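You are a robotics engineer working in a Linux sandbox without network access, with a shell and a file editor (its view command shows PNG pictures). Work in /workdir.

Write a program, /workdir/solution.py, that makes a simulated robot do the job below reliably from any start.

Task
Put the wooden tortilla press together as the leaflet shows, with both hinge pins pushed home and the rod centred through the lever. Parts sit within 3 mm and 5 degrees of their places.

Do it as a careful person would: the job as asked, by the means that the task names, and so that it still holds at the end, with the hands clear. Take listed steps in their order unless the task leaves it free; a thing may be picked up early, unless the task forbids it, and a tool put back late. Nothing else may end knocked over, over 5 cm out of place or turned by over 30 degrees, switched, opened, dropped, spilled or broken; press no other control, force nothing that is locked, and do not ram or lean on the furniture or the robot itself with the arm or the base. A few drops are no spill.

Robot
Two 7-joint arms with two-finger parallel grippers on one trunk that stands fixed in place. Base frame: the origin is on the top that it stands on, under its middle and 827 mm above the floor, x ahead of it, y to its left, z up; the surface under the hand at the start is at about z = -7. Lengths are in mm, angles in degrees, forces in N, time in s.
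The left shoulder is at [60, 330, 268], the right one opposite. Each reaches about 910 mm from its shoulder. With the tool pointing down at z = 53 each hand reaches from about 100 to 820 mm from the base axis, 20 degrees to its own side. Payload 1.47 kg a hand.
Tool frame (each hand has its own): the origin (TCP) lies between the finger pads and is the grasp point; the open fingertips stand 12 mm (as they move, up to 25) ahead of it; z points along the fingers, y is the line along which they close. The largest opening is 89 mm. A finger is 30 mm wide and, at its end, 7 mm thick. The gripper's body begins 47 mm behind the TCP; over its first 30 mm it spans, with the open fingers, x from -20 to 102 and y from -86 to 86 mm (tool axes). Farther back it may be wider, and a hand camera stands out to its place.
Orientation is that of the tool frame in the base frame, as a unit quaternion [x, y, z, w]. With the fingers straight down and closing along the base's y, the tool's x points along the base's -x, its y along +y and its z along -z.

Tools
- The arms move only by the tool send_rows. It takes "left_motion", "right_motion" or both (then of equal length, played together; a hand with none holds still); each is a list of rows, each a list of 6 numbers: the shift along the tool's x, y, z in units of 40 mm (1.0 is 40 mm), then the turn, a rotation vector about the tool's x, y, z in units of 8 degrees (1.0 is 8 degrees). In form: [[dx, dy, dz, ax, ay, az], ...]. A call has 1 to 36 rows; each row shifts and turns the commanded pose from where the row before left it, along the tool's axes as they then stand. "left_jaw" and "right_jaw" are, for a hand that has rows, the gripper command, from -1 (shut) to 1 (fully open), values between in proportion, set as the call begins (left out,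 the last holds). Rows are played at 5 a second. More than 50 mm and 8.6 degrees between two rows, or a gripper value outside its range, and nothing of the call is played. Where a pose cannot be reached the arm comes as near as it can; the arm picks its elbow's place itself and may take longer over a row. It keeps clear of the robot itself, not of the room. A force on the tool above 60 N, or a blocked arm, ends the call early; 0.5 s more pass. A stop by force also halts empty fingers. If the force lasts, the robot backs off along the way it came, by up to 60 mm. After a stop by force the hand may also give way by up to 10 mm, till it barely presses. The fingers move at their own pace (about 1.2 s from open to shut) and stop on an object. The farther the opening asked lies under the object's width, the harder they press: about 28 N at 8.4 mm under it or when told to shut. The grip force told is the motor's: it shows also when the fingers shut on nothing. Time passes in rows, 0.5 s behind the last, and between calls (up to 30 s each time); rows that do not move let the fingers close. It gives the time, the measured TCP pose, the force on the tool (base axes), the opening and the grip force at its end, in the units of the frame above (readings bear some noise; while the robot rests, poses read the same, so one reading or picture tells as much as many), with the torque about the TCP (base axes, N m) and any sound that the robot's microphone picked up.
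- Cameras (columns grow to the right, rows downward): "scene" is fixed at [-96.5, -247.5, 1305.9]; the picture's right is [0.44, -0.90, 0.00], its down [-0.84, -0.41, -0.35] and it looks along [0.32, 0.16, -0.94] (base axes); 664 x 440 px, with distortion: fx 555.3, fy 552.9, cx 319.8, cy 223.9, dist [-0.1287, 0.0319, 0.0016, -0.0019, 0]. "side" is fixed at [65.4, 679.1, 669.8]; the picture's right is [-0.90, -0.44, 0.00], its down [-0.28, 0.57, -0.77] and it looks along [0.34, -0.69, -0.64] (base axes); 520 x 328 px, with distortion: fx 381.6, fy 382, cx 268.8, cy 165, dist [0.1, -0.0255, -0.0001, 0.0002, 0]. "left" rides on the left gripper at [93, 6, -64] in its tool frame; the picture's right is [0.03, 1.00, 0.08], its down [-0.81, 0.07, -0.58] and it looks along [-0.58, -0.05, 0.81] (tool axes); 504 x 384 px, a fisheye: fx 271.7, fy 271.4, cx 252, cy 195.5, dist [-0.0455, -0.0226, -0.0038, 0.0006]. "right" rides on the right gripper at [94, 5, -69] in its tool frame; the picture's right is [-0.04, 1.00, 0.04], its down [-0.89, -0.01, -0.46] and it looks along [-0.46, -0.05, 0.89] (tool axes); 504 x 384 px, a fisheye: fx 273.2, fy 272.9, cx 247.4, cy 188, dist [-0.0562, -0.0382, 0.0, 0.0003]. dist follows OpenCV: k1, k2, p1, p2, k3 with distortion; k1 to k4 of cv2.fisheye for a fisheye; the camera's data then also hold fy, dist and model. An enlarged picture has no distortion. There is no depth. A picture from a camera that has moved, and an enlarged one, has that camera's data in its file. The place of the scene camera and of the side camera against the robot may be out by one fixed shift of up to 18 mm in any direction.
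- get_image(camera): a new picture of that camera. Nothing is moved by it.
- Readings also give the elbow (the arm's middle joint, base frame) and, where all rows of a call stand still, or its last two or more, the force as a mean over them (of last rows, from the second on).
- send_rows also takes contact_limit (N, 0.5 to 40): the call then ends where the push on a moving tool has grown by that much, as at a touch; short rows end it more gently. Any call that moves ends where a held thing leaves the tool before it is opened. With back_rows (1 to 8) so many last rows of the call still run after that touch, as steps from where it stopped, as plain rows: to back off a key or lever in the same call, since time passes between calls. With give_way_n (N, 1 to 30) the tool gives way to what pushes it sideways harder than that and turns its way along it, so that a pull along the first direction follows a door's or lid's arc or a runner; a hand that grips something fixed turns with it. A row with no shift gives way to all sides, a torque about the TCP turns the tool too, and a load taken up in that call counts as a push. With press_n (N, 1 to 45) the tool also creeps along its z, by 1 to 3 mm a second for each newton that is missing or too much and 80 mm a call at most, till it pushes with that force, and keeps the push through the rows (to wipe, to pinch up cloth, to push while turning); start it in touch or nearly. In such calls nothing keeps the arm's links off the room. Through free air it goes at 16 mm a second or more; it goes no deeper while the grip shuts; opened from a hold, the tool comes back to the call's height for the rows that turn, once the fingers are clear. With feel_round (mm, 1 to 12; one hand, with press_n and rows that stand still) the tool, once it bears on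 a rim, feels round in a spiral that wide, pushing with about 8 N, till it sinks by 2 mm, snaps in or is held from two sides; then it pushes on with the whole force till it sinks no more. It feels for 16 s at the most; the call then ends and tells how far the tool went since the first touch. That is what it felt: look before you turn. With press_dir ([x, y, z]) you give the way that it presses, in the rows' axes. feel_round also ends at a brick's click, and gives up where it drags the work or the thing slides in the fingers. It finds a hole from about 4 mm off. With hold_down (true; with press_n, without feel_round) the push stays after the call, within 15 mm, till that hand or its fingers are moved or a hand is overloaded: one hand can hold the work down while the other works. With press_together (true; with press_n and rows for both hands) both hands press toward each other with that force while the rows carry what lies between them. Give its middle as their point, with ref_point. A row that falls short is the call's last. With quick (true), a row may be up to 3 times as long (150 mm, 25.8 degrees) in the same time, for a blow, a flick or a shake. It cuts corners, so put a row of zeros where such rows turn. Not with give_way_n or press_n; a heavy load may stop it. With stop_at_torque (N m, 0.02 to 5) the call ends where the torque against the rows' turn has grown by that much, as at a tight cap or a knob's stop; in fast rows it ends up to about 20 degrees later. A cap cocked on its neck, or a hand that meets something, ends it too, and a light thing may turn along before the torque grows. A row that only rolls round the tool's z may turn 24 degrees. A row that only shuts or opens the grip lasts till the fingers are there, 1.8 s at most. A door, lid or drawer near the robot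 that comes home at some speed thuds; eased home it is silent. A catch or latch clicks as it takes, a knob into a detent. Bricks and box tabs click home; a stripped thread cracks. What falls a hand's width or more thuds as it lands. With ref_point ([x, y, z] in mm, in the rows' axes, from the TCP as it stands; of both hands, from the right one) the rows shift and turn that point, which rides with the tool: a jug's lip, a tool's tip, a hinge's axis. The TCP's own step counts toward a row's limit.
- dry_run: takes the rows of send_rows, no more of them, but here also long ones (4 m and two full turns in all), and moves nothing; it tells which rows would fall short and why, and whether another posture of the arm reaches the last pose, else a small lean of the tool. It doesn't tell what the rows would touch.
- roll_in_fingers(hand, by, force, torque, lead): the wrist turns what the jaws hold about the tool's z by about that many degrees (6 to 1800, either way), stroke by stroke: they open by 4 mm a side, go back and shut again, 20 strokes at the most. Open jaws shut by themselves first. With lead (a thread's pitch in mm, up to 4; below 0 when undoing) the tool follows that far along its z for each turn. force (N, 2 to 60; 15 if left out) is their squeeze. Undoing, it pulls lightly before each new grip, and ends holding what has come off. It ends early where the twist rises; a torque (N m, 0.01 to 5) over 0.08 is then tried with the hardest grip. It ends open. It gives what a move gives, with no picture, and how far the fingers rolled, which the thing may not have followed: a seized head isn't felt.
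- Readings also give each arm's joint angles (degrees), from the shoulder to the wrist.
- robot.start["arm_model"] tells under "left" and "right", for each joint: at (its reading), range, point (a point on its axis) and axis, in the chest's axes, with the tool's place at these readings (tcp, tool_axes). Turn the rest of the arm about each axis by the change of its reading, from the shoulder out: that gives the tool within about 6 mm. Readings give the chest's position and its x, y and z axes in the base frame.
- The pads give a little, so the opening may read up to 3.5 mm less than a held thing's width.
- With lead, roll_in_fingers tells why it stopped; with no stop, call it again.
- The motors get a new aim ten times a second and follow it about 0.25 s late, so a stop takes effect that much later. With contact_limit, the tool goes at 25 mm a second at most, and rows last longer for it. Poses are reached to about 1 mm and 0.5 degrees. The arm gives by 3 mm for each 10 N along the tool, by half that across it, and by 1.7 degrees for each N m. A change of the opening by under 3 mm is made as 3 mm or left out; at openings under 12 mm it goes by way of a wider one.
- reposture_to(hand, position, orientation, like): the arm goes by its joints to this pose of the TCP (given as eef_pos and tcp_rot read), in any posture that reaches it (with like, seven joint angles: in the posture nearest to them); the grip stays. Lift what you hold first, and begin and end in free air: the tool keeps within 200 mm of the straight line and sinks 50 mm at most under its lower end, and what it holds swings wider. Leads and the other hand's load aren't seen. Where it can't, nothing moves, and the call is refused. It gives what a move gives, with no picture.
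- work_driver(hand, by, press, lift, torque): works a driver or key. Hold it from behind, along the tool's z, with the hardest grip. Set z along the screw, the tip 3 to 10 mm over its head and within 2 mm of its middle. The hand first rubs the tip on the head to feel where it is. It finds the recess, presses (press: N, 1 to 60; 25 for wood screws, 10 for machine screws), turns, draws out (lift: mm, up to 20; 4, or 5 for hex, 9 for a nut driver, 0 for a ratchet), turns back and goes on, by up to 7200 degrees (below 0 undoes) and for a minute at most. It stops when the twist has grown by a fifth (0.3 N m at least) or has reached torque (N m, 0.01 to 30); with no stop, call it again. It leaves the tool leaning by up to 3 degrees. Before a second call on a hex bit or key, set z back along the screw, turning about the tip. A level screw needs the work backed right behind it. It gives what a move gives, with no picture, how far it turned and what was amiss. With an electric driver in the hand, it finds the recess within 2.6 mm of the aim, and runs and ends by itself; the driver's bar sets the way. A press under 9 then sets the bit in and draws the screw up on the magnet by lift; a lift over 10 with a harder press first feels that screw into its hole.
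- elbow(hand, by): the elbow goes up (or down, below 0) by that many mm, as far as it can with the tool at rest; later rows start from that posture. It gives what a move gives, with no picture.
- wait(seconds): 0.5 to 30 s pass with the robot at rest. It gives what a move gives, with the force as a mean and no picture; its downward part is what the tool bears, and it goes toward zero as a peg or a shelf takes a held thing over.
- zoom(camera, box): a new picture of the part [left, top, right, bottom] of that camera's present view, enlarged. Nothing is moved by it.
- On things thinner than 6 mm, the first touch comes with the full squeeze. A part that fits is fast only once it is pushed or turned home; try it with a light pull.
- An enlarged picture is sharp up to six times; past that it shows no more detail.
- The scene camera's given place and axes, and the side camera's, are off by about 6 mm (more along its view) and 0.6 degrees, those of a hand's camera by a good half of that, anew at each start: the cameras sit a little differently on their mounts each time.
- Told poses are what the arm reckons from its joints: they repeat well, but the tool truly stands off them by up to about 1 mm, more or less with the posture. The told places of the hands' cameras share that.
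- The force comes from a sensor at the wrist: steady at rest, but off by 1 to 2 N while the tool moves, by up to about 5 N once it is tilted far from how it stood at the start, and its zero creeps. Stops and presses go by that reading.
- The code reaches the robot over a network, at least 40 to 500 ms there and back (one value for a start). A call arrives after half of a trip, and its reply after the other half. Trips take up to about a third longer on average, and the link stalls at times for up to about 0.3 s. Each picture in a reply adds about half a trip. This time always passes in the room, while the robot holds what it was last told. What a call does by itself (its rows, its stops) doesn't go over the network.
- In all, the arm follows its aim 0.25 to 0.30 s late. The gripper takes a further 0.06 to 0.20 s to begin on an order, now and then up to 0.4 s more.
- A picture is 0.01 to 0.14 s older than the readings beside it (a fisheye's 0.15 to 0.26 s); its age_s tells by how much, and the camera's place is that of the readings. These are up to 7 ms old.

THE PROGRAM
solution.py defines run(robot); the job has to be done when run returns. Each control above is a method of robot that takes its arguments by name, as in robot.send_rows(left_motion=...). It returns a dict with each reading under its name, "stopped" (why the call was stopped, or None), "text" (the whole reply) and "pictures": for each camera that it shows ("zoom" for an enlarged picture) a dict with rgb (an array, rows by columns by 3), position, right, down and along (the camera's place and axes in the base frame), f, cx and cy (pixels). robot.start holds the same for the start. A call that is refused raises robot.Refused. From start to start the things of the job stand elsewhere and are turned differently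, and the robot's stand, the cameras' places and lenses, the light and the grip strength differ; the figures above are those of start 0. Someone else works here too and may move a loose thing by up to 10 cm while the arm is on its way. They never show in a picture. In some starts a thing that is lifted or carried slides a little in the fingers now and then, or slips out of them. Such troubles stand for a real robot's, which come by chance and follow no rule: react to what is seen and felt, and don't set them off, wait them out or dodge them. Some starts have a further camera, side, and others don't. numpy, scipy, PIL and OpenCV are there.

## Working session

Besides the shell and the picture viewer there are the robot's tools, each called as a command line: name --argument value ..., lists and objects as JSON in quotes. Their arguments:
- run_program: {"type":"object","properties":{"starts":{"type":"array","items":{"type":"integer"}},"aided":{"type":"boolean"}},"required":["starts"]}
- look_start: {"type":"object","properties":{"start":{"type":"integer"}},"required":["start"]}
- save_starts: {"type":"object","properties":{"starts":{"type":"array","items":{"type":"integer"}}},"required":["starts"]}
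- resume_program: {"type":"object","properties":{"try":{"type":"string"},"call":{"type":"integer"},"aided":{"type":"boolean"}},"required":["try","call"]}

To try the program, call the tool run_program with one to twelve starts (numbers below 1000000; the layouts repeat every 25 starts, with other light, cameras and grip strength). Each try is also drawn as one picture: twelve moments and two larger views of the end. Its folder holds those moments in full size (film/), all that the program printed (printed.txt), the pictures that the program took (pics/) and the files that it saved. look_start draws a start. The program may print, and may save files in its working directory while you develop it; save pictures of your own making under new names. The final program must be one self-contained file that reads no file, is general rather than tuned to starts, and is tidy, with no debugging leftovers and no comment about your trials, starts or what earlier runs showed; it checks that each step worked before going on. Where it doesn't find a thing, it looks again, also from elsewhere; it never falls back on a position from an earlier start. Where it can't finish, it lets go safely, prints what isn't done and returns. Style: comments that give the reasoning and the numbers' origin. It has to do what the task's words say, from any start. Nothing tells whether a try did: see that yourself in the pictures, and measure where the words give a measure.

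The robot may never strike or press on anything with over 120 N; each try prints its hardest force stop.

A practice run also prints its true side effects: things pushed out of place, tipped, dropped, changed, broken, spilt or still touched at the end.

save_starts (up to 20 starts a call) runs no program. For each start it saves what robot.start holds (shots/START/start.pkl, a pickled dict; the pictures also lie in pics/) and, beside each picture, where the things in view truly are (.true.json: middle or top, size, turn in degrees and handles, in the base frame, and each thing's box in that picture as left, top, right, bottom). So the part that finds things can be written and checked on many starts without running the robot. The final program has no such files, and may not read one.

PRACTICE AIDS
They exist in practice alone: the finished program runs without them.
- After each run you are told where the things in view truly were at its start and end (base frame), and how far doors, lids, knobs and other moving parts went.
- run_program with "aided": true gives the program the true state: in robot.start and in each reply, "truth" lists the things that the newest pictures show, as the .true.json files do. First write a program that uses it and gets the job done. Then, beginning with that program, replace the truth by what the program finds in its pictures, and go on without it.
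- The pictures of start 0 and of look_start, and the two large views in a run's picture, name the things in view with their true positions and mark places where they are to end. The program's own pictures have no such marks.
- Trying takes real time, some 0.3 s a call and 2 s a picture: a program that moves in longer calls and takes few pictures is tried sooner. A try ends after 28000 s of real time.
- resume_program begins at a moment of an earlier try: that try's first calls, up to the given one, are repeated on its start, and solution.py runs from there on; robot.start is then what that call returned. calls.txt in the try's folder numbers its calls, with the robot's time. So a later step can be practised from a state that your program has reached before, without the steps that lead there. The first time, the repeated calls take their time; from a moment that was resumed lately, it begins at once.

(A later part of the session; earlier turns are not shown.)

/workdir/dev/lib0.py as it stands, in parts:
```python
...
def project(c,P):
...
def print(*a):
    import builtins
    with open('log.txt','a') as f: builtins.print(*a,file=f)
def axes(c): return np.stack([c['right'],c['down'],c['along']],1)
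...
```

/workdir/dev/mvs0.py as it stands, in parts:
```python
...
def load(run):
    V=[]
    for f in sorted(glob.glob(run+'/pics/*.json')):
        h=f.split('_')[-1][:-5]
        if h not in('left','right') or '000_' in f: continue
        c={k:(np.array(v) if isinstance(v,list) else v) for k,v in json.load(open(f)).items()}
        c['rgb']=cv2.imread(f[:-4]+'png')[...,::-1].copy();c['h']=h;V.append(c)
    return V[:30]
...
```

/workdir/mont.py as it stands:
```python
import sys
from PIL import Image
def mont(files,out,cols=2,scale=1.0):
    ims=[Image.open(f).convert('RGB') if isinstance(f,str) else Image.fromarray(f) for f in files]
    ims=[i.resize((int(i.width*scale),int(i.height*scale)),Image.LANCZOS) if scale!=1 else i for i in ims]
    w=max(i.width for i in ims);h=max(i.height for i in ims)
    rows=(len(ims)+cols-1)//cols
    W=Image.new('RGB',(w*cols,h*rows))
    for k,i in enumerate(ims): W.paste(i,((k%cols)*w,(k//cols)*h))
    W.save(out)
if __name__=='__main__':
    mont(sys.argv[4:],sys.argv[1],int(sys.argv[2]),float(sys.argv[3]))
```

run_program --starts '[0,3,4]' --aided true

```text
start 0: the program ran to its end; ended at 114 s after 100 calls; force stops 0; side effects: none; picture: runs/007_start0/film.png
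truly, at the start (base frame, mm): press base middle [342.0, 4.0, 18.0], turned -93.0 degrees; short hinge post middle [293.0, -333.0, 27.0], turned -133.0 degrees; tall lever post middle [190.0, -150.0, 49.0], turned -149.0 degrees; hinge pin middle [373.0, 351.0, 10.0], turned -23.0 degrees; short hinge post middle [511.0, -56.0, 27.0], turned 40.0 degrees; tall lever post middle [433.0, -362.0, 49.0], turned 95.0 degrees; hinge pin middle [425.0, -227.0, 10.0], turned -131.0 degrees; pressing plate middle [290.0, 215.0, 26.0], turned 83.0 degrees; press lever middle [340.0, -137.0, 14.0], turned 88.0 degrees; lever rod middle [211.0, -267.0, 17.0], turned 87.0 degrees; tortilla press board middle [352.0, 3.0, 6.0], turned -93.0 degrees; tortilla press leaflet middle [689.0, -62.0, 126.0], turned -98.0 degrees
truly, at the end (base frame, mm): press base middle [342.0, 4.0, 18.0], turned -93.0 degrees; short hinge post middle [293.0, -333.0, 27.0], turned -133.0 degrees; tall lever post middle [190.0, -150.0, 49.0], turned -149.0 degrees; hinge pin middle [373.0, 351.0, 10.0], turned -23.0 degrees; short hinge post middle [511.0, -56.0, 27.0], turned 40.0 degrees; tall lever post middle [433.0, -362.0, 49.0], turned 95.0 degrees; hinge pin middle [425.0, -227.0, 10.0], turned -131.0 degrees; pressing plate middle [290.0, 215.0, 26.0], turned 83.0 degrees; press lever middle [340.0, -137.0, 14.0], turned 88.0 degrees; lever rod middle [211.0, -267.0, 17.0], turned 87.0 degrees; tortilla press board middle [352.0, 3.0, 6.0], turned -93.0 degrees

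start 3: the program ran to its end; ended at 121 s after 100 calls; force stops 0; side effects: none; picture: runs/007_start3/film.png
truly, at the start (base frame, mm): press base middle [369.0, 65.0, 20.0], turned -82.0 degrees; short hinge post middle [289.0, -325.0, 28.0], turned -163.0 degrees; tall lever post middle [350.0, -277.0, 50.0], turned -170.0 degrees; hinge pin middle [434.0, 351.0, 12.0], turned -90.0 degrees; short hinge post middle [522.0, -304.0, 28.0], turned 20.0 degrees; tall lever post middle [602.0, -270.0, 12.0], turned -140.0 degrees; hinge pin middle [466.0, -229.0, 12.0], turned 138.0 degrees; pressing plate middle [235.0, 284.0, 27.0], turned 95.0 degrees; press lever middle [395.0, -95.0, 16.0], turned 105.0 degrees; lever rod middle [244.0, -250.0, 18.0], turned -84.0 degrees; tortilla press leaflet middle [691.0, -37.0, 128.0], turned -86.0 degrees; tortilla press board middle [341.0, 35.0, 7.0], turned -84.0 degrees
truly, at the end (base frame, mm): press base middle [369.0, 65.0, 20.0], turned -82.0 degrees; short hinge post middle [289.0, -325.0, 28.0], turned -163.0 degrees; tall lever post middle [350.0, -277.0, 50.0], turned -170.0 degrees; hinge pin middle [434.0, 351.0, 12.0], turned -90.0 degrees; short hinge post middle [522.0, -304.0, 28.0], turned 20.0 degrees; tall lever post middle [602.0, -270.0, 12.0], turned -140.0 degrees; hinge pin middle [466.0, -229.0, 12.0], turned 138.0 degrees; pressing plate middle [235.0, 284.0, 27.0], turned 95.0 degrees; press lever middle [395.0, -95.0, 16.0], turned 105.0 degrees; lever rod middle [244.0, -250.0, 18.0], turned -84.0 degrees; tortilla press board middle [341.0, 35.0, 7.0], turned -84.0 degrees; tortilla press leaflet middle [691.0, -37.0, 128.0], turned -86.0 degrees

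start 4: the program ran to its end; ended at 122 s after 100 calls; force stops 0; side effects: none; picture: runs/007_start4/film.png
truly, at the start (base frame, mm): press base middle [364.0, 5.0, 22.0], turned -95.0 degrees; short hinge post middle [449.0, -196.0, 30.0], turned -54.0 degrees; tall lever post middle [545.0, 23.0, 42.0], turned -114.0 degrees; hinge pin middle [611.0, 249.0, 5.0], turned -63.0 degrees; short hinge post middle [293.0, -211.0, 30.0], turned -88.0 degrees; tall lever post middle [141.0, -131.0, 8.0], turned 148.0 degrees; hinge pin middle [423.0, -366.0, 12.0], turned -56.0 degrees; pressing plate middle [349.0, 267.0, 29.0], turned 68.0 degrees; press lever middle [502.0, -293.0, 18.0], turned -7.0 degrees; lever rod middle [230.0, -247.0, 21.0], turned 85.0 degrees; tortilla press board middle [374.0, 4.0, 10.0], turned -95.0 degrees; tortilla press leaflet middle [682.0, -135.0, 131.0], turned -96.0 degrees
truly, at the end (base frame, mm): press base middle [364.0, 5.0, 22.0], turned -95.0 degrees; short hinge post middle [449.0, -196.0, 30.0], turned -54.0 degrees; tall lever post middle [545.0, 23.0, 42.0], turned -114.0 degrees; hinge pin middle [611.0, 249.0, 5.0], turned -63.0 degrees; short hinge post middle [293.0, -211.0, 30.0], turned -88.0 degrees; tall lever post middle [141.0, -131.0, 8.0], turned 148.0 degrees; hinge pin middle [423.0, -366.0, 12.0], turned -56.0 degrees; pressing plate middle [349.0, 267.0, 29.0], turned 68.0 degrees; press lever middle [502.0, -293.0, 18.0], turned -7.0 degrees; lever rod middle [230.0, -247.0, 21.0], turned 85.0 degrees; tortilla press board middle [374.0, 4.0, 10.0], turned -95.0 degrees
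```

```bash
cd /workdir
python3 - <<'E'
import pickle,sys
sys.path.insert(0,'dev')
from lib0 import *
from mont import mont
d=pickle.load(open('runs/007_start0/data.pkl','rb'))
mont([x['pic']['rgb'] for x in [d[i] for i in (0,1,5,7,10,11,12,13)]],'v/a.png',4)
E
```

```text
(no output)
```

View /workdir/v/a.png

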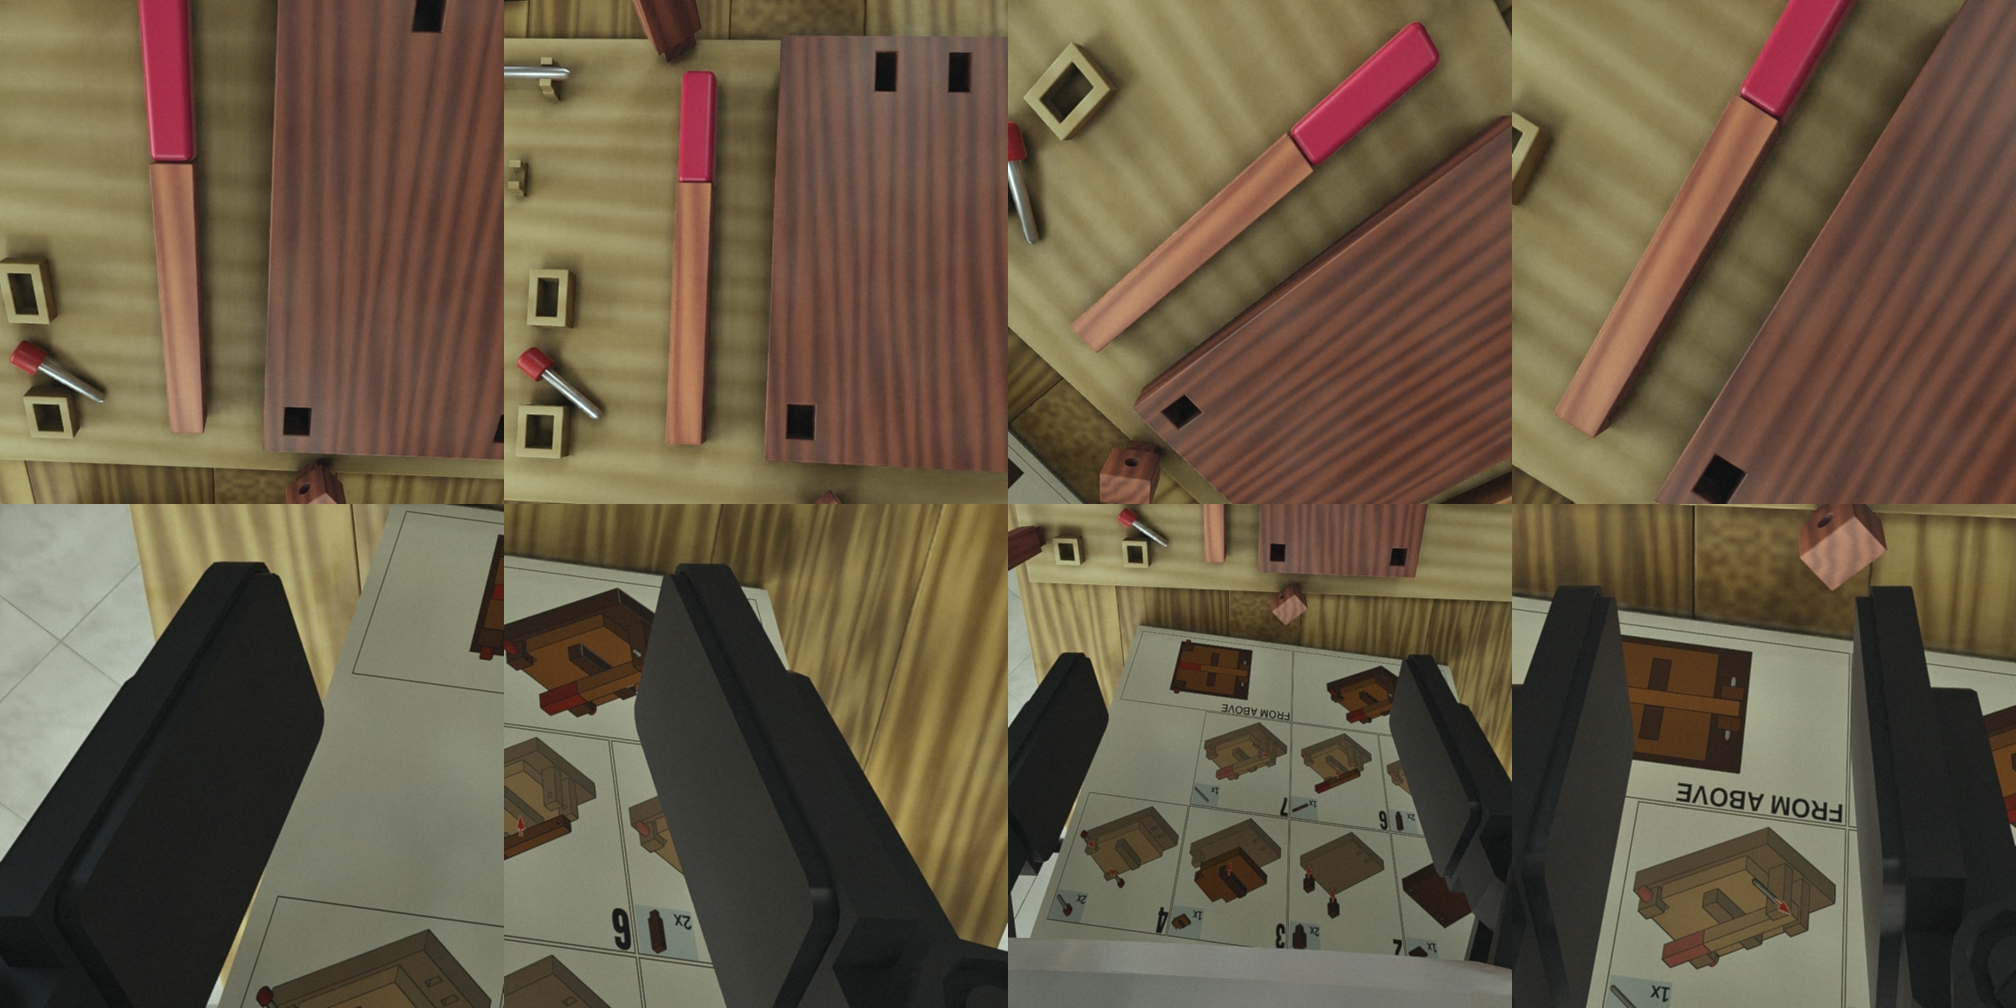

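```bash
cd /workdir; cat > dev/ba0.py <<'E'
import pickle,sys
sys.path.insert(0,'dev')
from lib0 import project,axes,np,cv2,Rot
from scipy.optimize import least_squares
out={}
for st in (0,3,4):
  d=pickle.load(open(f'runs/007_start{st}/data.pkl','rb'))
  for h in('right','left'):
    W=[x['pic'] for x in d if x['tag']=='ba' and x['h']==h]
    sg=1 if h=='left' else -1
    g=0.6;X,Y=np.meshgrid(np.arange(180,540,g),np.arange(sg*100-180,sg*100+180,g));z=20
    sift=cv2.SIFT_create(1500,contrastThreshold=0.01)
    F=[];I=[]
    for c in W:
        uv=project(c,np.stack([X,Y,X*0+z],-1).reshape(-1,3)).reshape(*X.shape,2).astype('f')
        im=cv2.remap(cv2.cvtColor(c['rgb'],cv2.COLOR_RGB2GRAY),uv,None,cv2.INTER_CUBIC)
        m=cv2.erode(((uv>0)&(uv<503)).all(2).astype('u1'),np.ones((25,25)))
        I.append((im,m))
    M=[]
    for i in range(len(W)):
        pts=cv2.goodFeaturesToTrack(I[i][0],80,0.02,8,mask=I[i][1],blockSize=5)[:,0]
        for j in range(len(W)):
            if i==j: continue
            q,ok,e=cv2.calcOpticalFlowPyrLK(I[i][0],I[j][0],pts,None,winSize=(13,13),maxLevel=2)
            r,ok2,e=cv2.calcOpticalFlowPyrLK(I[j][0],I[i][0],q,None,winSize=(13,13),maxLevel=2)
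            k=(np.linalg.norm(r-pts,axis=1)<0.3)&(ok[:,0]>0)&(ok2[:,0]>0)
            f=lambda c,p:(np.c_[X[0,0]+p[:,0]*g,Y[0,0]+p[:,1]*g,p[:,0]*0+z]-c['position'])@axes(c)
            if k.sum()>3: M.append((i,j,f(W[i],pts[k]),f(W[j],q[k])))
    def res(x,free=False):
        D=Rot.from_rotvec(np.radians(x[:3])).as_matrix();o=[]
        A=[axes(c)@D for c in W];C=[c['position']+axes(c)@x[3:6] for c in W]
        if free:
            e=x[6:].reshape(-1,6);A=[Rot.from_rotvec(np.radians(k[:3])).as_matrix()@a for a,k in zip(A,e)];C=[c+k[3:] for c,k in zip(C,e)]
            o.append((e/[.1,.1,.1,.5,.5,.5]).ravel()*0.1)
        for i,j,a,b in M:
            n=np.cross(a@A[i].T,b@A[j].T);n/=np.linalg.norm(n,axis=1)[:,None]
            o.append(n@(C[i]-C[j]))
        return np.concatenate(o)
    s=least_squares(res,np.zeros(6),loss='cauchy',f_scale=0.5);s=least_squares(res,s.x,loss='cauchy',f_scale=0.2)
    s2=least_squares(res,np.r_[s.x,np.zeros(60)],loss='soft_l1',f_scale=0.2,args=(True,))
    print(st,h,len(s.fun),'med %.2f -> %.2f -> %.2f'%(np.median(abs(res(np.zeros(6)))),np.median(abs(s.fun)),np.median(abs(s2.fun))),s.x.round(2),s2.x[:6].round(2),s2.x[6:].reshape(-1,6).std(0).round(2))
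    out[st,h]=s2.x[:6]
pickle.dump(out,open('dev/ba.pkl','wb'))
E
python3 dev/ba0.py
```

```text
0 right 1415 med 1.01 -> 0.26 -> 0.00 [ 0.04  0.1  -0.5   3.59  0.33  7.61] [ 9.0000e-02  1.5000e-01 -3.6000e-01 -2.0000e-01 -5.2940e+01  3.0203e+02] [0.000e+00 0.000e+00 1.000e-02 4.700e+00 4.780e+00 3.763e+01]
0 left 940 med 0.55 -> 0.23 -> 0.00 [-0.27  0.1   0.31  0.52 -3.46  0.26] [-6.5000e-01 -4.2000e-01  1.4000e-01 -3.0900e+00 -5.9180e+01  3.0478e+02] [ 0.    0.    0.    8.09  4.71 38.25]
3 right 1312 med 1.18 -> 0.28 -> 0.00 [-0.04  0.13 -0.25 -1.87  2.84  6.47] [-8.0000e-02 -1.0000e-02 -9.0000e-01  2.0000e-02 -5.4750e+01  3.0224e+02] [ 0.    0.    0.    6.    4.38 37.92]
3 left 1178 med 1.26 -> 0.17 -> 0.00 [ 0.36  0.39 -0.24 -2.93 -2.07 -5.33] [-3.0000e-02 -2.0000e-02  1.7600e+00 -1.1900e+00 -5.5570e+01  3.0194e+02] [ 0.    0.    0.    7.63  4.78 38.4 ]
4 right 1077 med 0.59 -> 0.23 -> 0.00 [-0.23 -0.02 -0.27  1.34  1.66 -4.96] [-4.1000e-01 -1.0000e-01 -7.7000e-01  1.6400e+00 -5.9720e+01  3.0867e+02] [ 0.    0.    0.    4.67  3.29 30.61]
4 left 1051 med 0.80 -> 0.42 -> 0.00 [-0.04 -0.63 -0.11  3.4  -1.45  1.55] [-4.0000e-02 -3.5000e-01  2.0000e-01 -1.6000e+00 -5.7980e+01  3.0501e+02] [ 0.    0.    0.    7.35  4.59 38.45]
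```

```bash
cd /workdir; python3 - <<'E'
import pickle,sys
sys.path.insert(0,'dev')
from lib0 import project,axes,np,cv2,Rot
from mont import mont
import json
def rect(c,o,yaw,z,ur,vr,k,step=10,s=1):
    U,V=np.meshgrid(np.arange(*ur,1/k),np.arange(*vr,1/k))
    R=Rot.from_euler('z',yaw,degrees=True).as_matrix()
    P=np.stack([U,V,U*0],-1).reshape(-1,3)@R.T*s+[*o,z]
    im=cv2.remap(c['rgb'],project(c,P).reshape(*U.shape,2).astype('f'),None,cv2.INTER_CUBIC)
    for u in range(*ur,step):
        for v in range(*vr,step): cv2.circle(im,(int((u-ur[0])*k),int((v-vr[0])*k)),1,(0,255,0) if u%50 and v%50 else (255,255,255),-1)
    return im
def L(n):
    f=f'runs/004_start4/pics/{n:03d}_zoom.json'
    c={k:(np.array(v) if isinstance(v,list) else v) for k,v in json.load(open(f)).items()};c['rgb']=cv2.imread(f[:-4]+'png')[...,::-1].copy();return c
import glob;n0=int(sorted(glob.glob('runs/004_start4/pics/*zoom.json'))[0].split('/')[-1][:3])
mont([rect(L(n0),(364,5),-95,36,(-120,120),(-160,160),3,s=.937),rect(L(n0+7),(349,267),68,31,(-120,120),(-160,160),3,s=.937)],'v/a.png',2)
E
```

```text
(no output)
```

View /workdir/v/a.png

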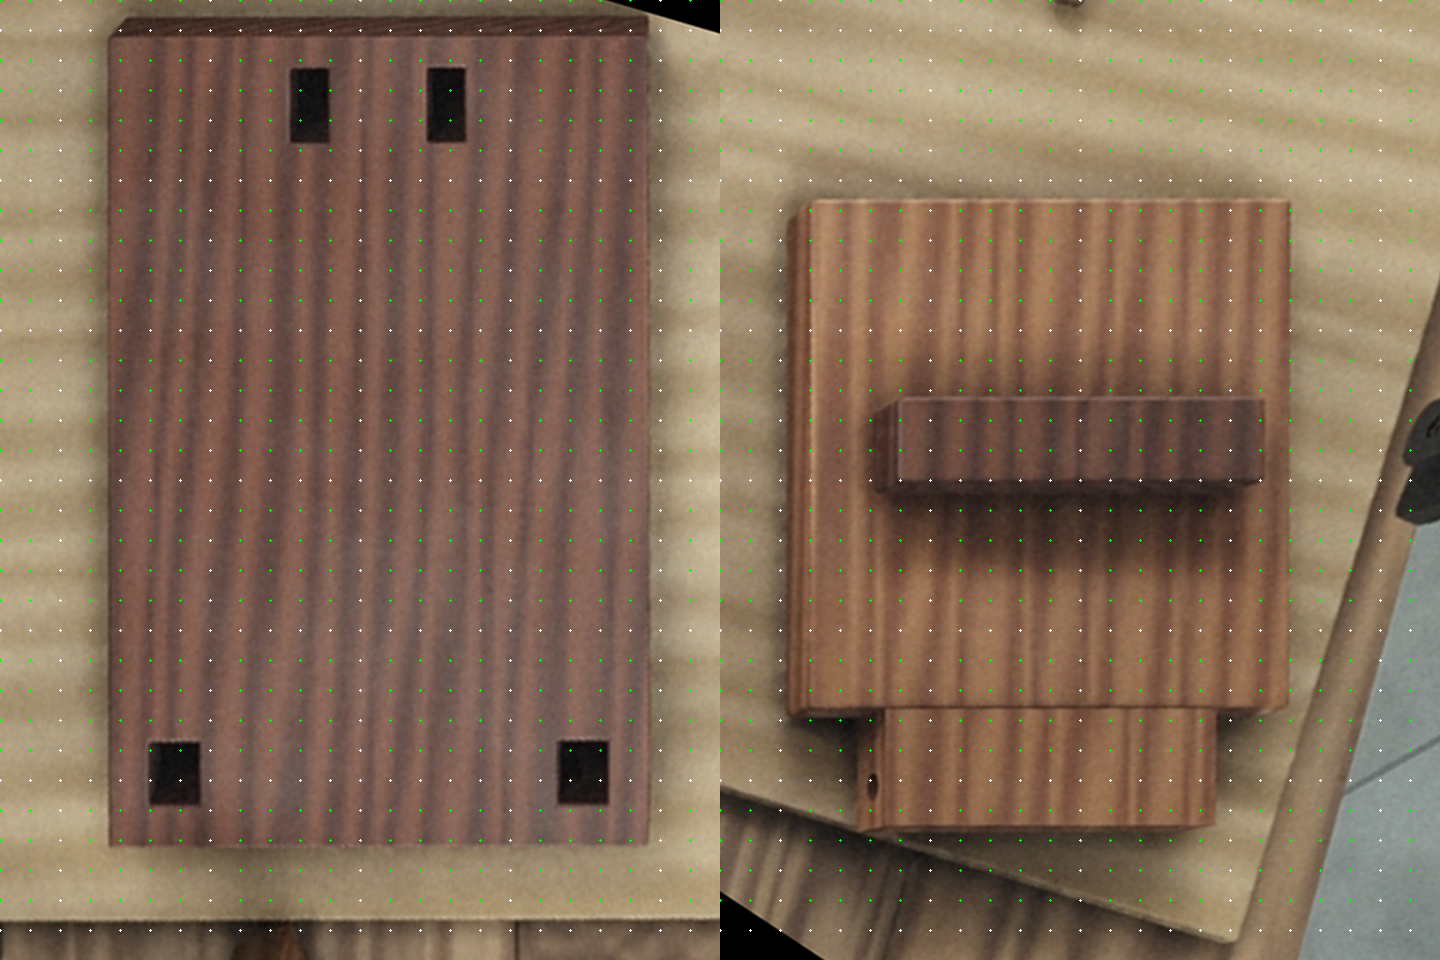

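```bash
cd /workdir; cat > dev/px.py <<'E'
import pickle,sys
sys.path.insert(0,'dev')
from lib0 import project,axes,np,cv2,Rot
for st in (0,3,4):
  d=pickle.load(open(f'runs/007_start{st}/data.pkl','rb'))
  F=[x['pic'] for x in d if x['tag']=='finger']
  for a,b in((F[0],F[2]),(F[1],F[2]),(F[4],F[6]),(F[5],F[6])):
    k=b['f']/a['f'];M=np.array([[k,0,b['cx']-k*a['cx']],[0,k,b['cy']-k*a['cy']]],'f')
    g=lambda c,s:cv2.GaussianBlur(cv2.cvtColor(c['rgb'],cv2.COLOR_RGB2GRAY).astype('f'),(0,0),s)
    cc,M2=cv2.findTransformECC(g(a,1/k),g(b,1),M.copy(),cv2.MOTION_AFFINE,(3,100,1e-7),None,1)
    e=(M2-M)@[252,252,1]
    print(st,round(k,3),round(cc,4),(e/(1-k)).round(2),(M2[0,0]/k).round(4),(M2[1,1]/k).round(4))
E
python3 dev/px.py
```

```text
0 0.418 0.998 [-0.29  0.1 ] 1.0005 0.9996
0 0.454 0.9973 [-0.26 -0.12] 0.9987 1.0005
0 0.381 0.9969 [-0.29 -0.37] 0.9979 1.0004
0 0.399 0.9973 [-0.49 -0.22] 0.9975 0.9981
3 0.447 0.9985 [-0.13 -0.45] 0.9969 0.9951
3 0.437 0.9956 [-0.24 -0.  ] 0.9986 1.0004
3 0.378 0.9982 [-0.2  -0.36] 0.9992 0.9999
3 0.394 0.9971 [-0.47 -0.35] 0.9987 0.9996
4 0.468 0.999 [-0.4   0.06] 0.9995 0.9999
4 0.405 0.9984 [-0.14 -0.06] 1.0004 1.0006
4 0.376 0.9978 [-0.38 -0.43] 0.9979 0.9992
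4 0.426 0.9984 [-0.51 -0.57] 0.9981 0.9965
```

```bash
cd /workdir; mkdir -p src; cat > src/a_geom.py <<'E'
import itertools

import cv2
import numpy as np
from scipy.ndimage import gaussian_filter1d, maximum_filter1d
from scipy.optimize import least_squares
from scipy.spatial.transform import Rotation

HANDS = ("left", "right")
X, Y, Z = np.eye(3)


# ---------------------------------------------------------------------------
# Poses: 4x4 matrices, lengths in mm, angles in degrees
# ---------------------------------------------------------------------------

def pose(axes=None, at=(0, 0, 0)):
    T = np.eye(4)
    if axes is not None:
        T[:3, :3] = axes
    T[:3, 3] = at
    return T


def shift(x=0.0, y=0.0, z=0.0):
    return pose(at=(x, y, z))


def turn(axis, degrees):
    return pose(Rotation.from_rotvec(np.asarray(axis) * np.radians(degrees)).as_matrix())


def nudge(step):
    """The pose of a shift (3 numbers) with a rotation vector in degrees (3 more)."""
    return pose(Rotation.from_rotvec(np.radians(step[3:6])).as_matrix(), step[:3])


def inv(T):
    return pose(T[:3, :3].T, -T[:3, :3].T @ T[:3, 3])


def carry(T, points):
    return np.asarray(points, float) @ T[:3, :3].T + T[:3, 3]


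def unit(v):
    return v / np.maximum(np.linalg.norm(v, axis=-1, keepdims=True), 1e-9)


def offset(A, B):
    """The nudge that takes pose A to pose B, in A's axes."""
    D = inv(A) @ B
    return np.r_[D[:3, 3], np.degrees(Rotation.from_matrix(D[:3, :3]).as_rotvec())]


def gap(A, B):
    """Distance and angle between two poses."""
    d = offset(A, B)
    return np.linalg.norm(d[:3]), np.linalg.norm(d[3:])
E
cat > dev/cal.py <<'E'
"""generic parametric edge fit for calibration"""
import pickle,sys,json
exec(open('src/a_geom.py').read())
def cam_T(c):
    A=Rotation.from_matrix(np.stack([c['right'],c['down'],c['along']],1)).as_matrix()
    return pose(A,c['position'])
def proj(c,Pc,o=-0.5): return Pc[:,:2]/Pc[:,2:]*c['f']+[c['cx']+o,c['cy']+o]
def prep(c):
    c['im']=cv2.GaussianBlur(c['rgb'].astype('f'),(0,0),0.6)
def search(c,uv,n,R):
    d=np.arange(-R-4,R+5.);t=np.arange(-3,4,1.5);tt=n[:,::-1]*[1,-1]
    g=(uv[:,None,None]+d[None,:,None,None]*n[:,None,None]+t[None,None,:,None]*tt[:,None,None]).astype('f')
    p=cv2.remap(c['im'],g.reshape(len(uv),-1,2),None,cv2.INTER_CUBIC,borderMode=cv2.BORDER_REPLICATE).reshape(len(uv),len(d),len(t),3).mean(2)
    G=np.linalg.norm(p[:,4:-2]-p[:,2:-4],axis=2)
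    lvl=(p[:,4:-2]+p[:,2:-4]).mean(2)/2+20
    a,b,cc=G[:,:-2],G[:,1:-1],G[:,2:]
    dd=np.arange(-R,R+1)
    sc=np.where((b>=a)&(b>cc),b/lvl[:,1:-1],0)*np.exp(-0.5*(dd/(0.7*R))**2)
    k=sc.argmax(1);i=np.arange(len(uv))
    sub=0.5*(a-cc)[i,k]/np.minimum((a-2*b+cc)[i,k],-1e-6)
    return dd[k]+np.clip(sub,-1,1),sc[i,k]
def segs(S,n):
    S=np.array(S,float);t=(np.arange(n)+.5)/n
    return (S[:,None,0]+t[None,:,None]*(S[:,1]-S[:,0])[:,None]).reshape(-1,3),np.repeat(unit(S[:,1]-S[:,0]),n,0)
def solve(obs,x,free,reaches,prior=None,loss=0.4):
    """obs: list of (pic, fn(x)->(Pc,Tc,ok)); x: dict of arrays"""
    keys=list(free);sizes=[np.size(x[k]) for k in keys]
    def un(v):
        y=dict(x);i=0
        for k,s in zip(keys,sizes): y[k]=v[i:i+s] if np.ndim(x[k]) else v[i];i+=s
        return y
    for R in reaches:
        C=[]
        for c,fn in obs:
            P,T,ok=fn(x,True);uv=proj(c,P,x.get('o',-.5));t=unit(proj(c,P+T*.1,x.get('o',-.5))-uv);n=t[:,::-1]*[1,-1]
            H,W=c['rgb'].shape[:2]
            ok=ok&(uv>4).all(1)&(uv<[W-5,H-5]).all(1)&(P[:,2]>10)
            if ok.sum()==0: C.append((ok,uv[ok],uv[ok]));continue
            r=int(max(2,R*c['f']/np.median(P[ok,2])))
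            d,s=search(c,uv[ok],n[ok],r);good=s>0.08
            q=(uv[ok]+n[ok]*d[:,None])[good];ok[ok]=good
            C.append((ok,q,n[ok]))
        def res(v,split=False):
            y=un(v);o=[((proj(c,fn(y,False)[0][ok],y.get('o',-.5))-q)*n).sum(1) for (c,fn),(ok,q,n) in zip(obs,C)]
            if split: return o
            if prior: o.append(prior(y))
            return np.concatenate(o)
        s=least_squares(res,np.concatenate([np.atleast_1d(x[k]) for k in keys]).astype(float),loss='soft_l1' if R>1.5 else 'cauchy',f_scale=max(loss,R*0.5),max_nfev=15)
        x=un(s.x)
    x['_res']=res(s.x,True);x['_C']=C
    return x
def draw(obs,x):
    out=[]
    for (c,fn),(ok,q,n) in zip(obs,x['_C']):
        im=(255*(c['rgb']/255.)**0.7).astype('u1');P,T,v=fn(x,True)
        for u in proj(c,P[v&(P[:,2]>10)],x.get('o',-.5)):
            if 0<u[0]<im.shape[1]-1 and 0<u[1]<im.shape[0]-1: im[int(round(u[1])),int(round(u[0]))]=(0,255,0)
        out.append(im)
    return out
def tip(w): return 25.5-52+np.sqrt(52**2-((w-20)/2)**2)
def rectseg(cx,cy,a,b,z,m=1.5):
    return [[(cx-a+m,cy-b,z),(cx+a-m,cy-b,z)],[(cx-a+m,cy+b,z),(cx+a-m,cy+b,z)],[(cx-a,cy-b+m,z),(cx-a,cy+b-m,z)],[(cx+a,cy-b+m,z),(cx+a,cy+b-m,z)]]
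E
cat > dev/cal1.py <<'E'
exec(open('dev/cal.py').read())
sys.path.insert(0,'.');from mont import mont
np.set_printoptions(suppress=True,linewidth=160)
ALL={}
for st in(0,3,4):
    d=pickle.load(open(f'runs/007_start{st}/data.pkl','rb'))
    tr=[t for t in json.load(open(f'shots/{st}/pics/000_scene.true.json'))['things']]
    t=[t for t in tr if t['name']=='press base'][0];s0=[t for t in tr if 'board' in t['name']][0]['size'][0]/780
    B0=pose(at=t['centre'])@turn(Z,t['yaw'])
    x=dict(b=np.zeros(6),s=s0,left=np.zeros(6),right=np.zeros(6),dim=np.array([68.2,110.7,8.5,10.5,23,-111.7,6.5,12.5,135]))
    obs=[]
    def model(x):
        m=x['dim'];S=rectseg(0,0,90,m[8],15)
        P,T=segs(S,50);S=[]
        for sg in(-1,1): S+=rectseg(sg*m[0],m[1],m[2],m[3],15)+rectseg(sg*m[4],m[5],m[6],m[7],15)
        P2,T2=segs(S,8)
        return np.r_[P,P2]*x['s'],np.r_[T,T2]
    for i,e in enumerate(d):
        if e['tag']!='ba': continue
        c=e['pic'];prep(c);x[i]=np.zeros(6)
        def fn(x,full,T0=cam_T(c),h=e['h'],i=i):
            M=inv(T0@nudge(x[h])@nudge(x[i]))@B0@nudge(x['b']);P,T=model(x)
            return carry(M,P),T@M[:3,:3].T,np.ones(len(P),bool)
        obs.append((c,fn))
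    x=solve(obs,x,['b','s','left','right'],[7,5,3,2,1.5],prior=lambda x:np.r_[x['left'],x['right']]/([3,3,3,.3,.3,.3]*2))
    print(st,'s',round(s0,4),round(x['s'],4),x['b'].round(2),'L',x['left'].round(2),'R',x['right'].round(2),np.round([np.median(abs(r)) for r in x['_res']],2))
    ALL[st]={k:v for k,v in x.items()}
    mont(draw(obs,x)[::3][:6],'v/a.png',3)
pickle.dump(ALL,open('dev/cal1.pkl','wb'))
E
time python3 dev/cal1.py
```

```text
0 s 0.9897 0.9905 [ 0.48  0.22 -0.35  0.06 -0.02  0.29] L [ 0.63 -3.12 -1.42 -0.17  0.09  0.02] R [ 2.57  0.39  7.33  0.09  0.23 -0.39] [0.35 0.31 0.18 0.28 0.26 0.36 0.29 0.28 0.53 0.48 0.48 0.21 0.22 0.72 0.21 0.68 0.19 0.16 0.6  0.28]
3 s 0.9769 0.968 [ 0.42 -0.27 -0.54  0.06 -0.01 -0.39] L [-2.4  -3.17 -3.5   0.29  0.19  0.1 ] R [-2.36  1.64  8.02 -0.14  0.05 -0.06] [0.34 0.29 0.64 0.24 0.39 0.48 0.25 0.26 0.06 0.39 0.21 0.42 0.26 0.52 0.26 0.23 0.25 0.81 0.58 0.31]
4 s 0.9372 0.9322 [-0.33 -0.19 -0.35 -0.02  0.16  0.07] L [ 1.68 -0.76 -0.21  0.1  -0.51  0.29] R [ 0.95  1.11 -4.44 -0.26  0.03 -0.35] [0.39 0.22 0.17 0.35 0.41 0.26 0.16 0.42 0.74 0.29 0.98 0.43 0.47 0.2  0.34 0.39 0.41 0.14 0.59 0.74]
real	0m8.159s
user	0m12.224s
sys	0m0.220s
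```

```bash
cd /workdir; cat > dev/cal2.py <<'E'
exec(open('dev/cal.py').read())
sys.path.insert(0,'.');from mont import mont
np.set_printoptions(suppress=True,linewidth=160)
A=pickle.load(open('dev/cal1.pkl','rb'))
def finger(m,w):
    t,bx,by,bz,a,c,cr,L,w0,z0,a2=m
    z=z0-L+np.sqrt(L*L-((w-w0)/2)**2);S=[]
    for sg in(-1,1):
        y=lambda d:sg*(w/2+d)
        S+=[[(15,y(t),z-4),(15,y(t),z-11)],[(bx,y(by),z-14),(bx,y(by),z-30)],
            [(10,y(a),z-c),(-10,y(a),z-c)],[(-15+c,y(a2),z-5),(-15+c,y(a2),z-25)],
            [(15-cr,y(2.2),z-cr),(15-cr,y(t-.6),z-cr)],[(bx-1,y(8.5),z-bz),(bx-1,y(by-1),z-bz)]]
    return segs(S,14)
x=dict(m=np.array([6,10,12.5,10.5,0,1,0.9,52,20,25.5,0]))
obs=[];keys=[]
for st in(0,3,4):
    d=pickle.load(open(f'runs/007_start{st}/data.pkl','rb'))
    S=pickle.load(open(f'shots/{st}/start.pkl','rb'))
    for h in HANDS:
        Ms=[inv(pose(Rotation.from_quat(e['read'][h+'_tcp_rot']).as_matrix(),e['read'][h+'_eef_pos']))@cam_T(e['pic']) for e in d if e['h']==h]
        M0=Ms[0]@nudge(np.mean([offset(Ms[0],M) for M in Ms],0))
        k=f'{st}{h}';x[k]=A[st][h].copy();keys.append(k)
        print(k,M0[:3,3].round(1),(M0@nudge(x[k]))[:3,3].round(1),[e['read'][h+'_width'] for e in d if e['h']==h and e['tag']=='finger'])
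        for j,e in enumerate([e for e in d if e['h']==h and e['tag']=='finger']):
            if j==2: continue
            c=e['pic'];prep(c)
            def fn(x,full,M0=M0,k=k,w=e['read'][h+'_width']):
                M=inv(M0@nudge(x[k]));P,T=finger(x['m'],w)
                return carry(M,P),T@M[:3,:3].T,np.ones(len(P),bool)
            obs.append((c,fn))
x0=dict(x)
pr=lambda y:np.concatenate([(y[k]-x0[k])/[1,1,2,.1,.1,.1]*2 for k in keys]+[(y['m']-x0['m'])/[1,2,1,1,.3,.5,.5,5,5,2,.3]*2])
for i,k in enumerate(keys):
    x[k]=solve(obs[3*i:3*i+3],x,[k],[3,2,1.6],prior=lambda y:pr(y)*5)[k]
x=solve(obs,x,keys+['m'],[1.2,.8,.5,.3],prior=pr)
print(x['m'].round(2))
for k in keys: print(k,x[k].round(2),(x[k]-x0[k]).round(2))
print(np.round([np.median(abs(r)) for r in x['_res']],2))
mont(draw(obs,x)[3:9],'v/a.png',3,1.2)
E
time python3 dev/cal2.py
```

```text
0left [ 92.6   5.7 -64.8] [ 96.    6.1 -64.1] [88.7, 88.7, 88.7, 31.6]
0right [ 94.2   5.5 -69.3] [ 90.4   7.6 -62.9] [88.7, 88.7, 88.7, 30.7]
3left [ 87.3  -2.8 -63. ] [ 91.8  -5.3 -64.3] [88.7, 88.7, 88.7, 31.3]
3right [ 94.3  -0.6 -65.3] [ 88.7  -2.8 -59.4] [88.7, 88.7, 88.7, 31.3]
4left [ 87.    0.1 -63.3] [ 87.6   1.8 -63. ] [88.7, 88.7, 88.7, 31.3]
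4right [ 86.2   5.5 -64.1] [ 87.3   6.2 -68.5] [88.7, 88.7, 88.7, 30.7]
[ 7.    6.88 14.03  4.77  0.05 -0.6   0.25 51.91 20.55 25.21  0.07]
0left [-0.43 -3.11  1.46 -0.08  0.29  0.16] [-1.07  0.01  2.89  0.09  0.2   0.13]
0right [ 2.65  0.33 10.55  0.1   0.23 -0.34] [ 0.08 -0.05  3.22  0.01 -0.    0.04]
3left [-3.1  -2.75 -2.34  0.4   0.59 -0.07] [-0.7   0.42  1.17  0.11  0.39 -0.17]
3right [-1.01  1.94  8.87 -0.04  0.04 -0.34] [ 1.35  0.3   0.85  0.1  -0.01 -0.29]
4left [ 0.66 -0.78  0.93  0.1  -0.28  0.31] [-1.02 -0.02  1.14 -0.01  0.23  0.02]
4right [ 1.02  1.15 -3.2  -0.25 -0.11 -0.36] [ 0.08  0.04  1.24  0.   -0.14 -0.01]
[0.13 0.12 0.13 0.08 0.19 0.33 0.16 0.1  0.95 0.12 0.13 0.11 0.14 0.1  0.87 0.07 0.11 0.66]
real	0m5.031s
user	0m7.633s
sys	0m0.143s
```

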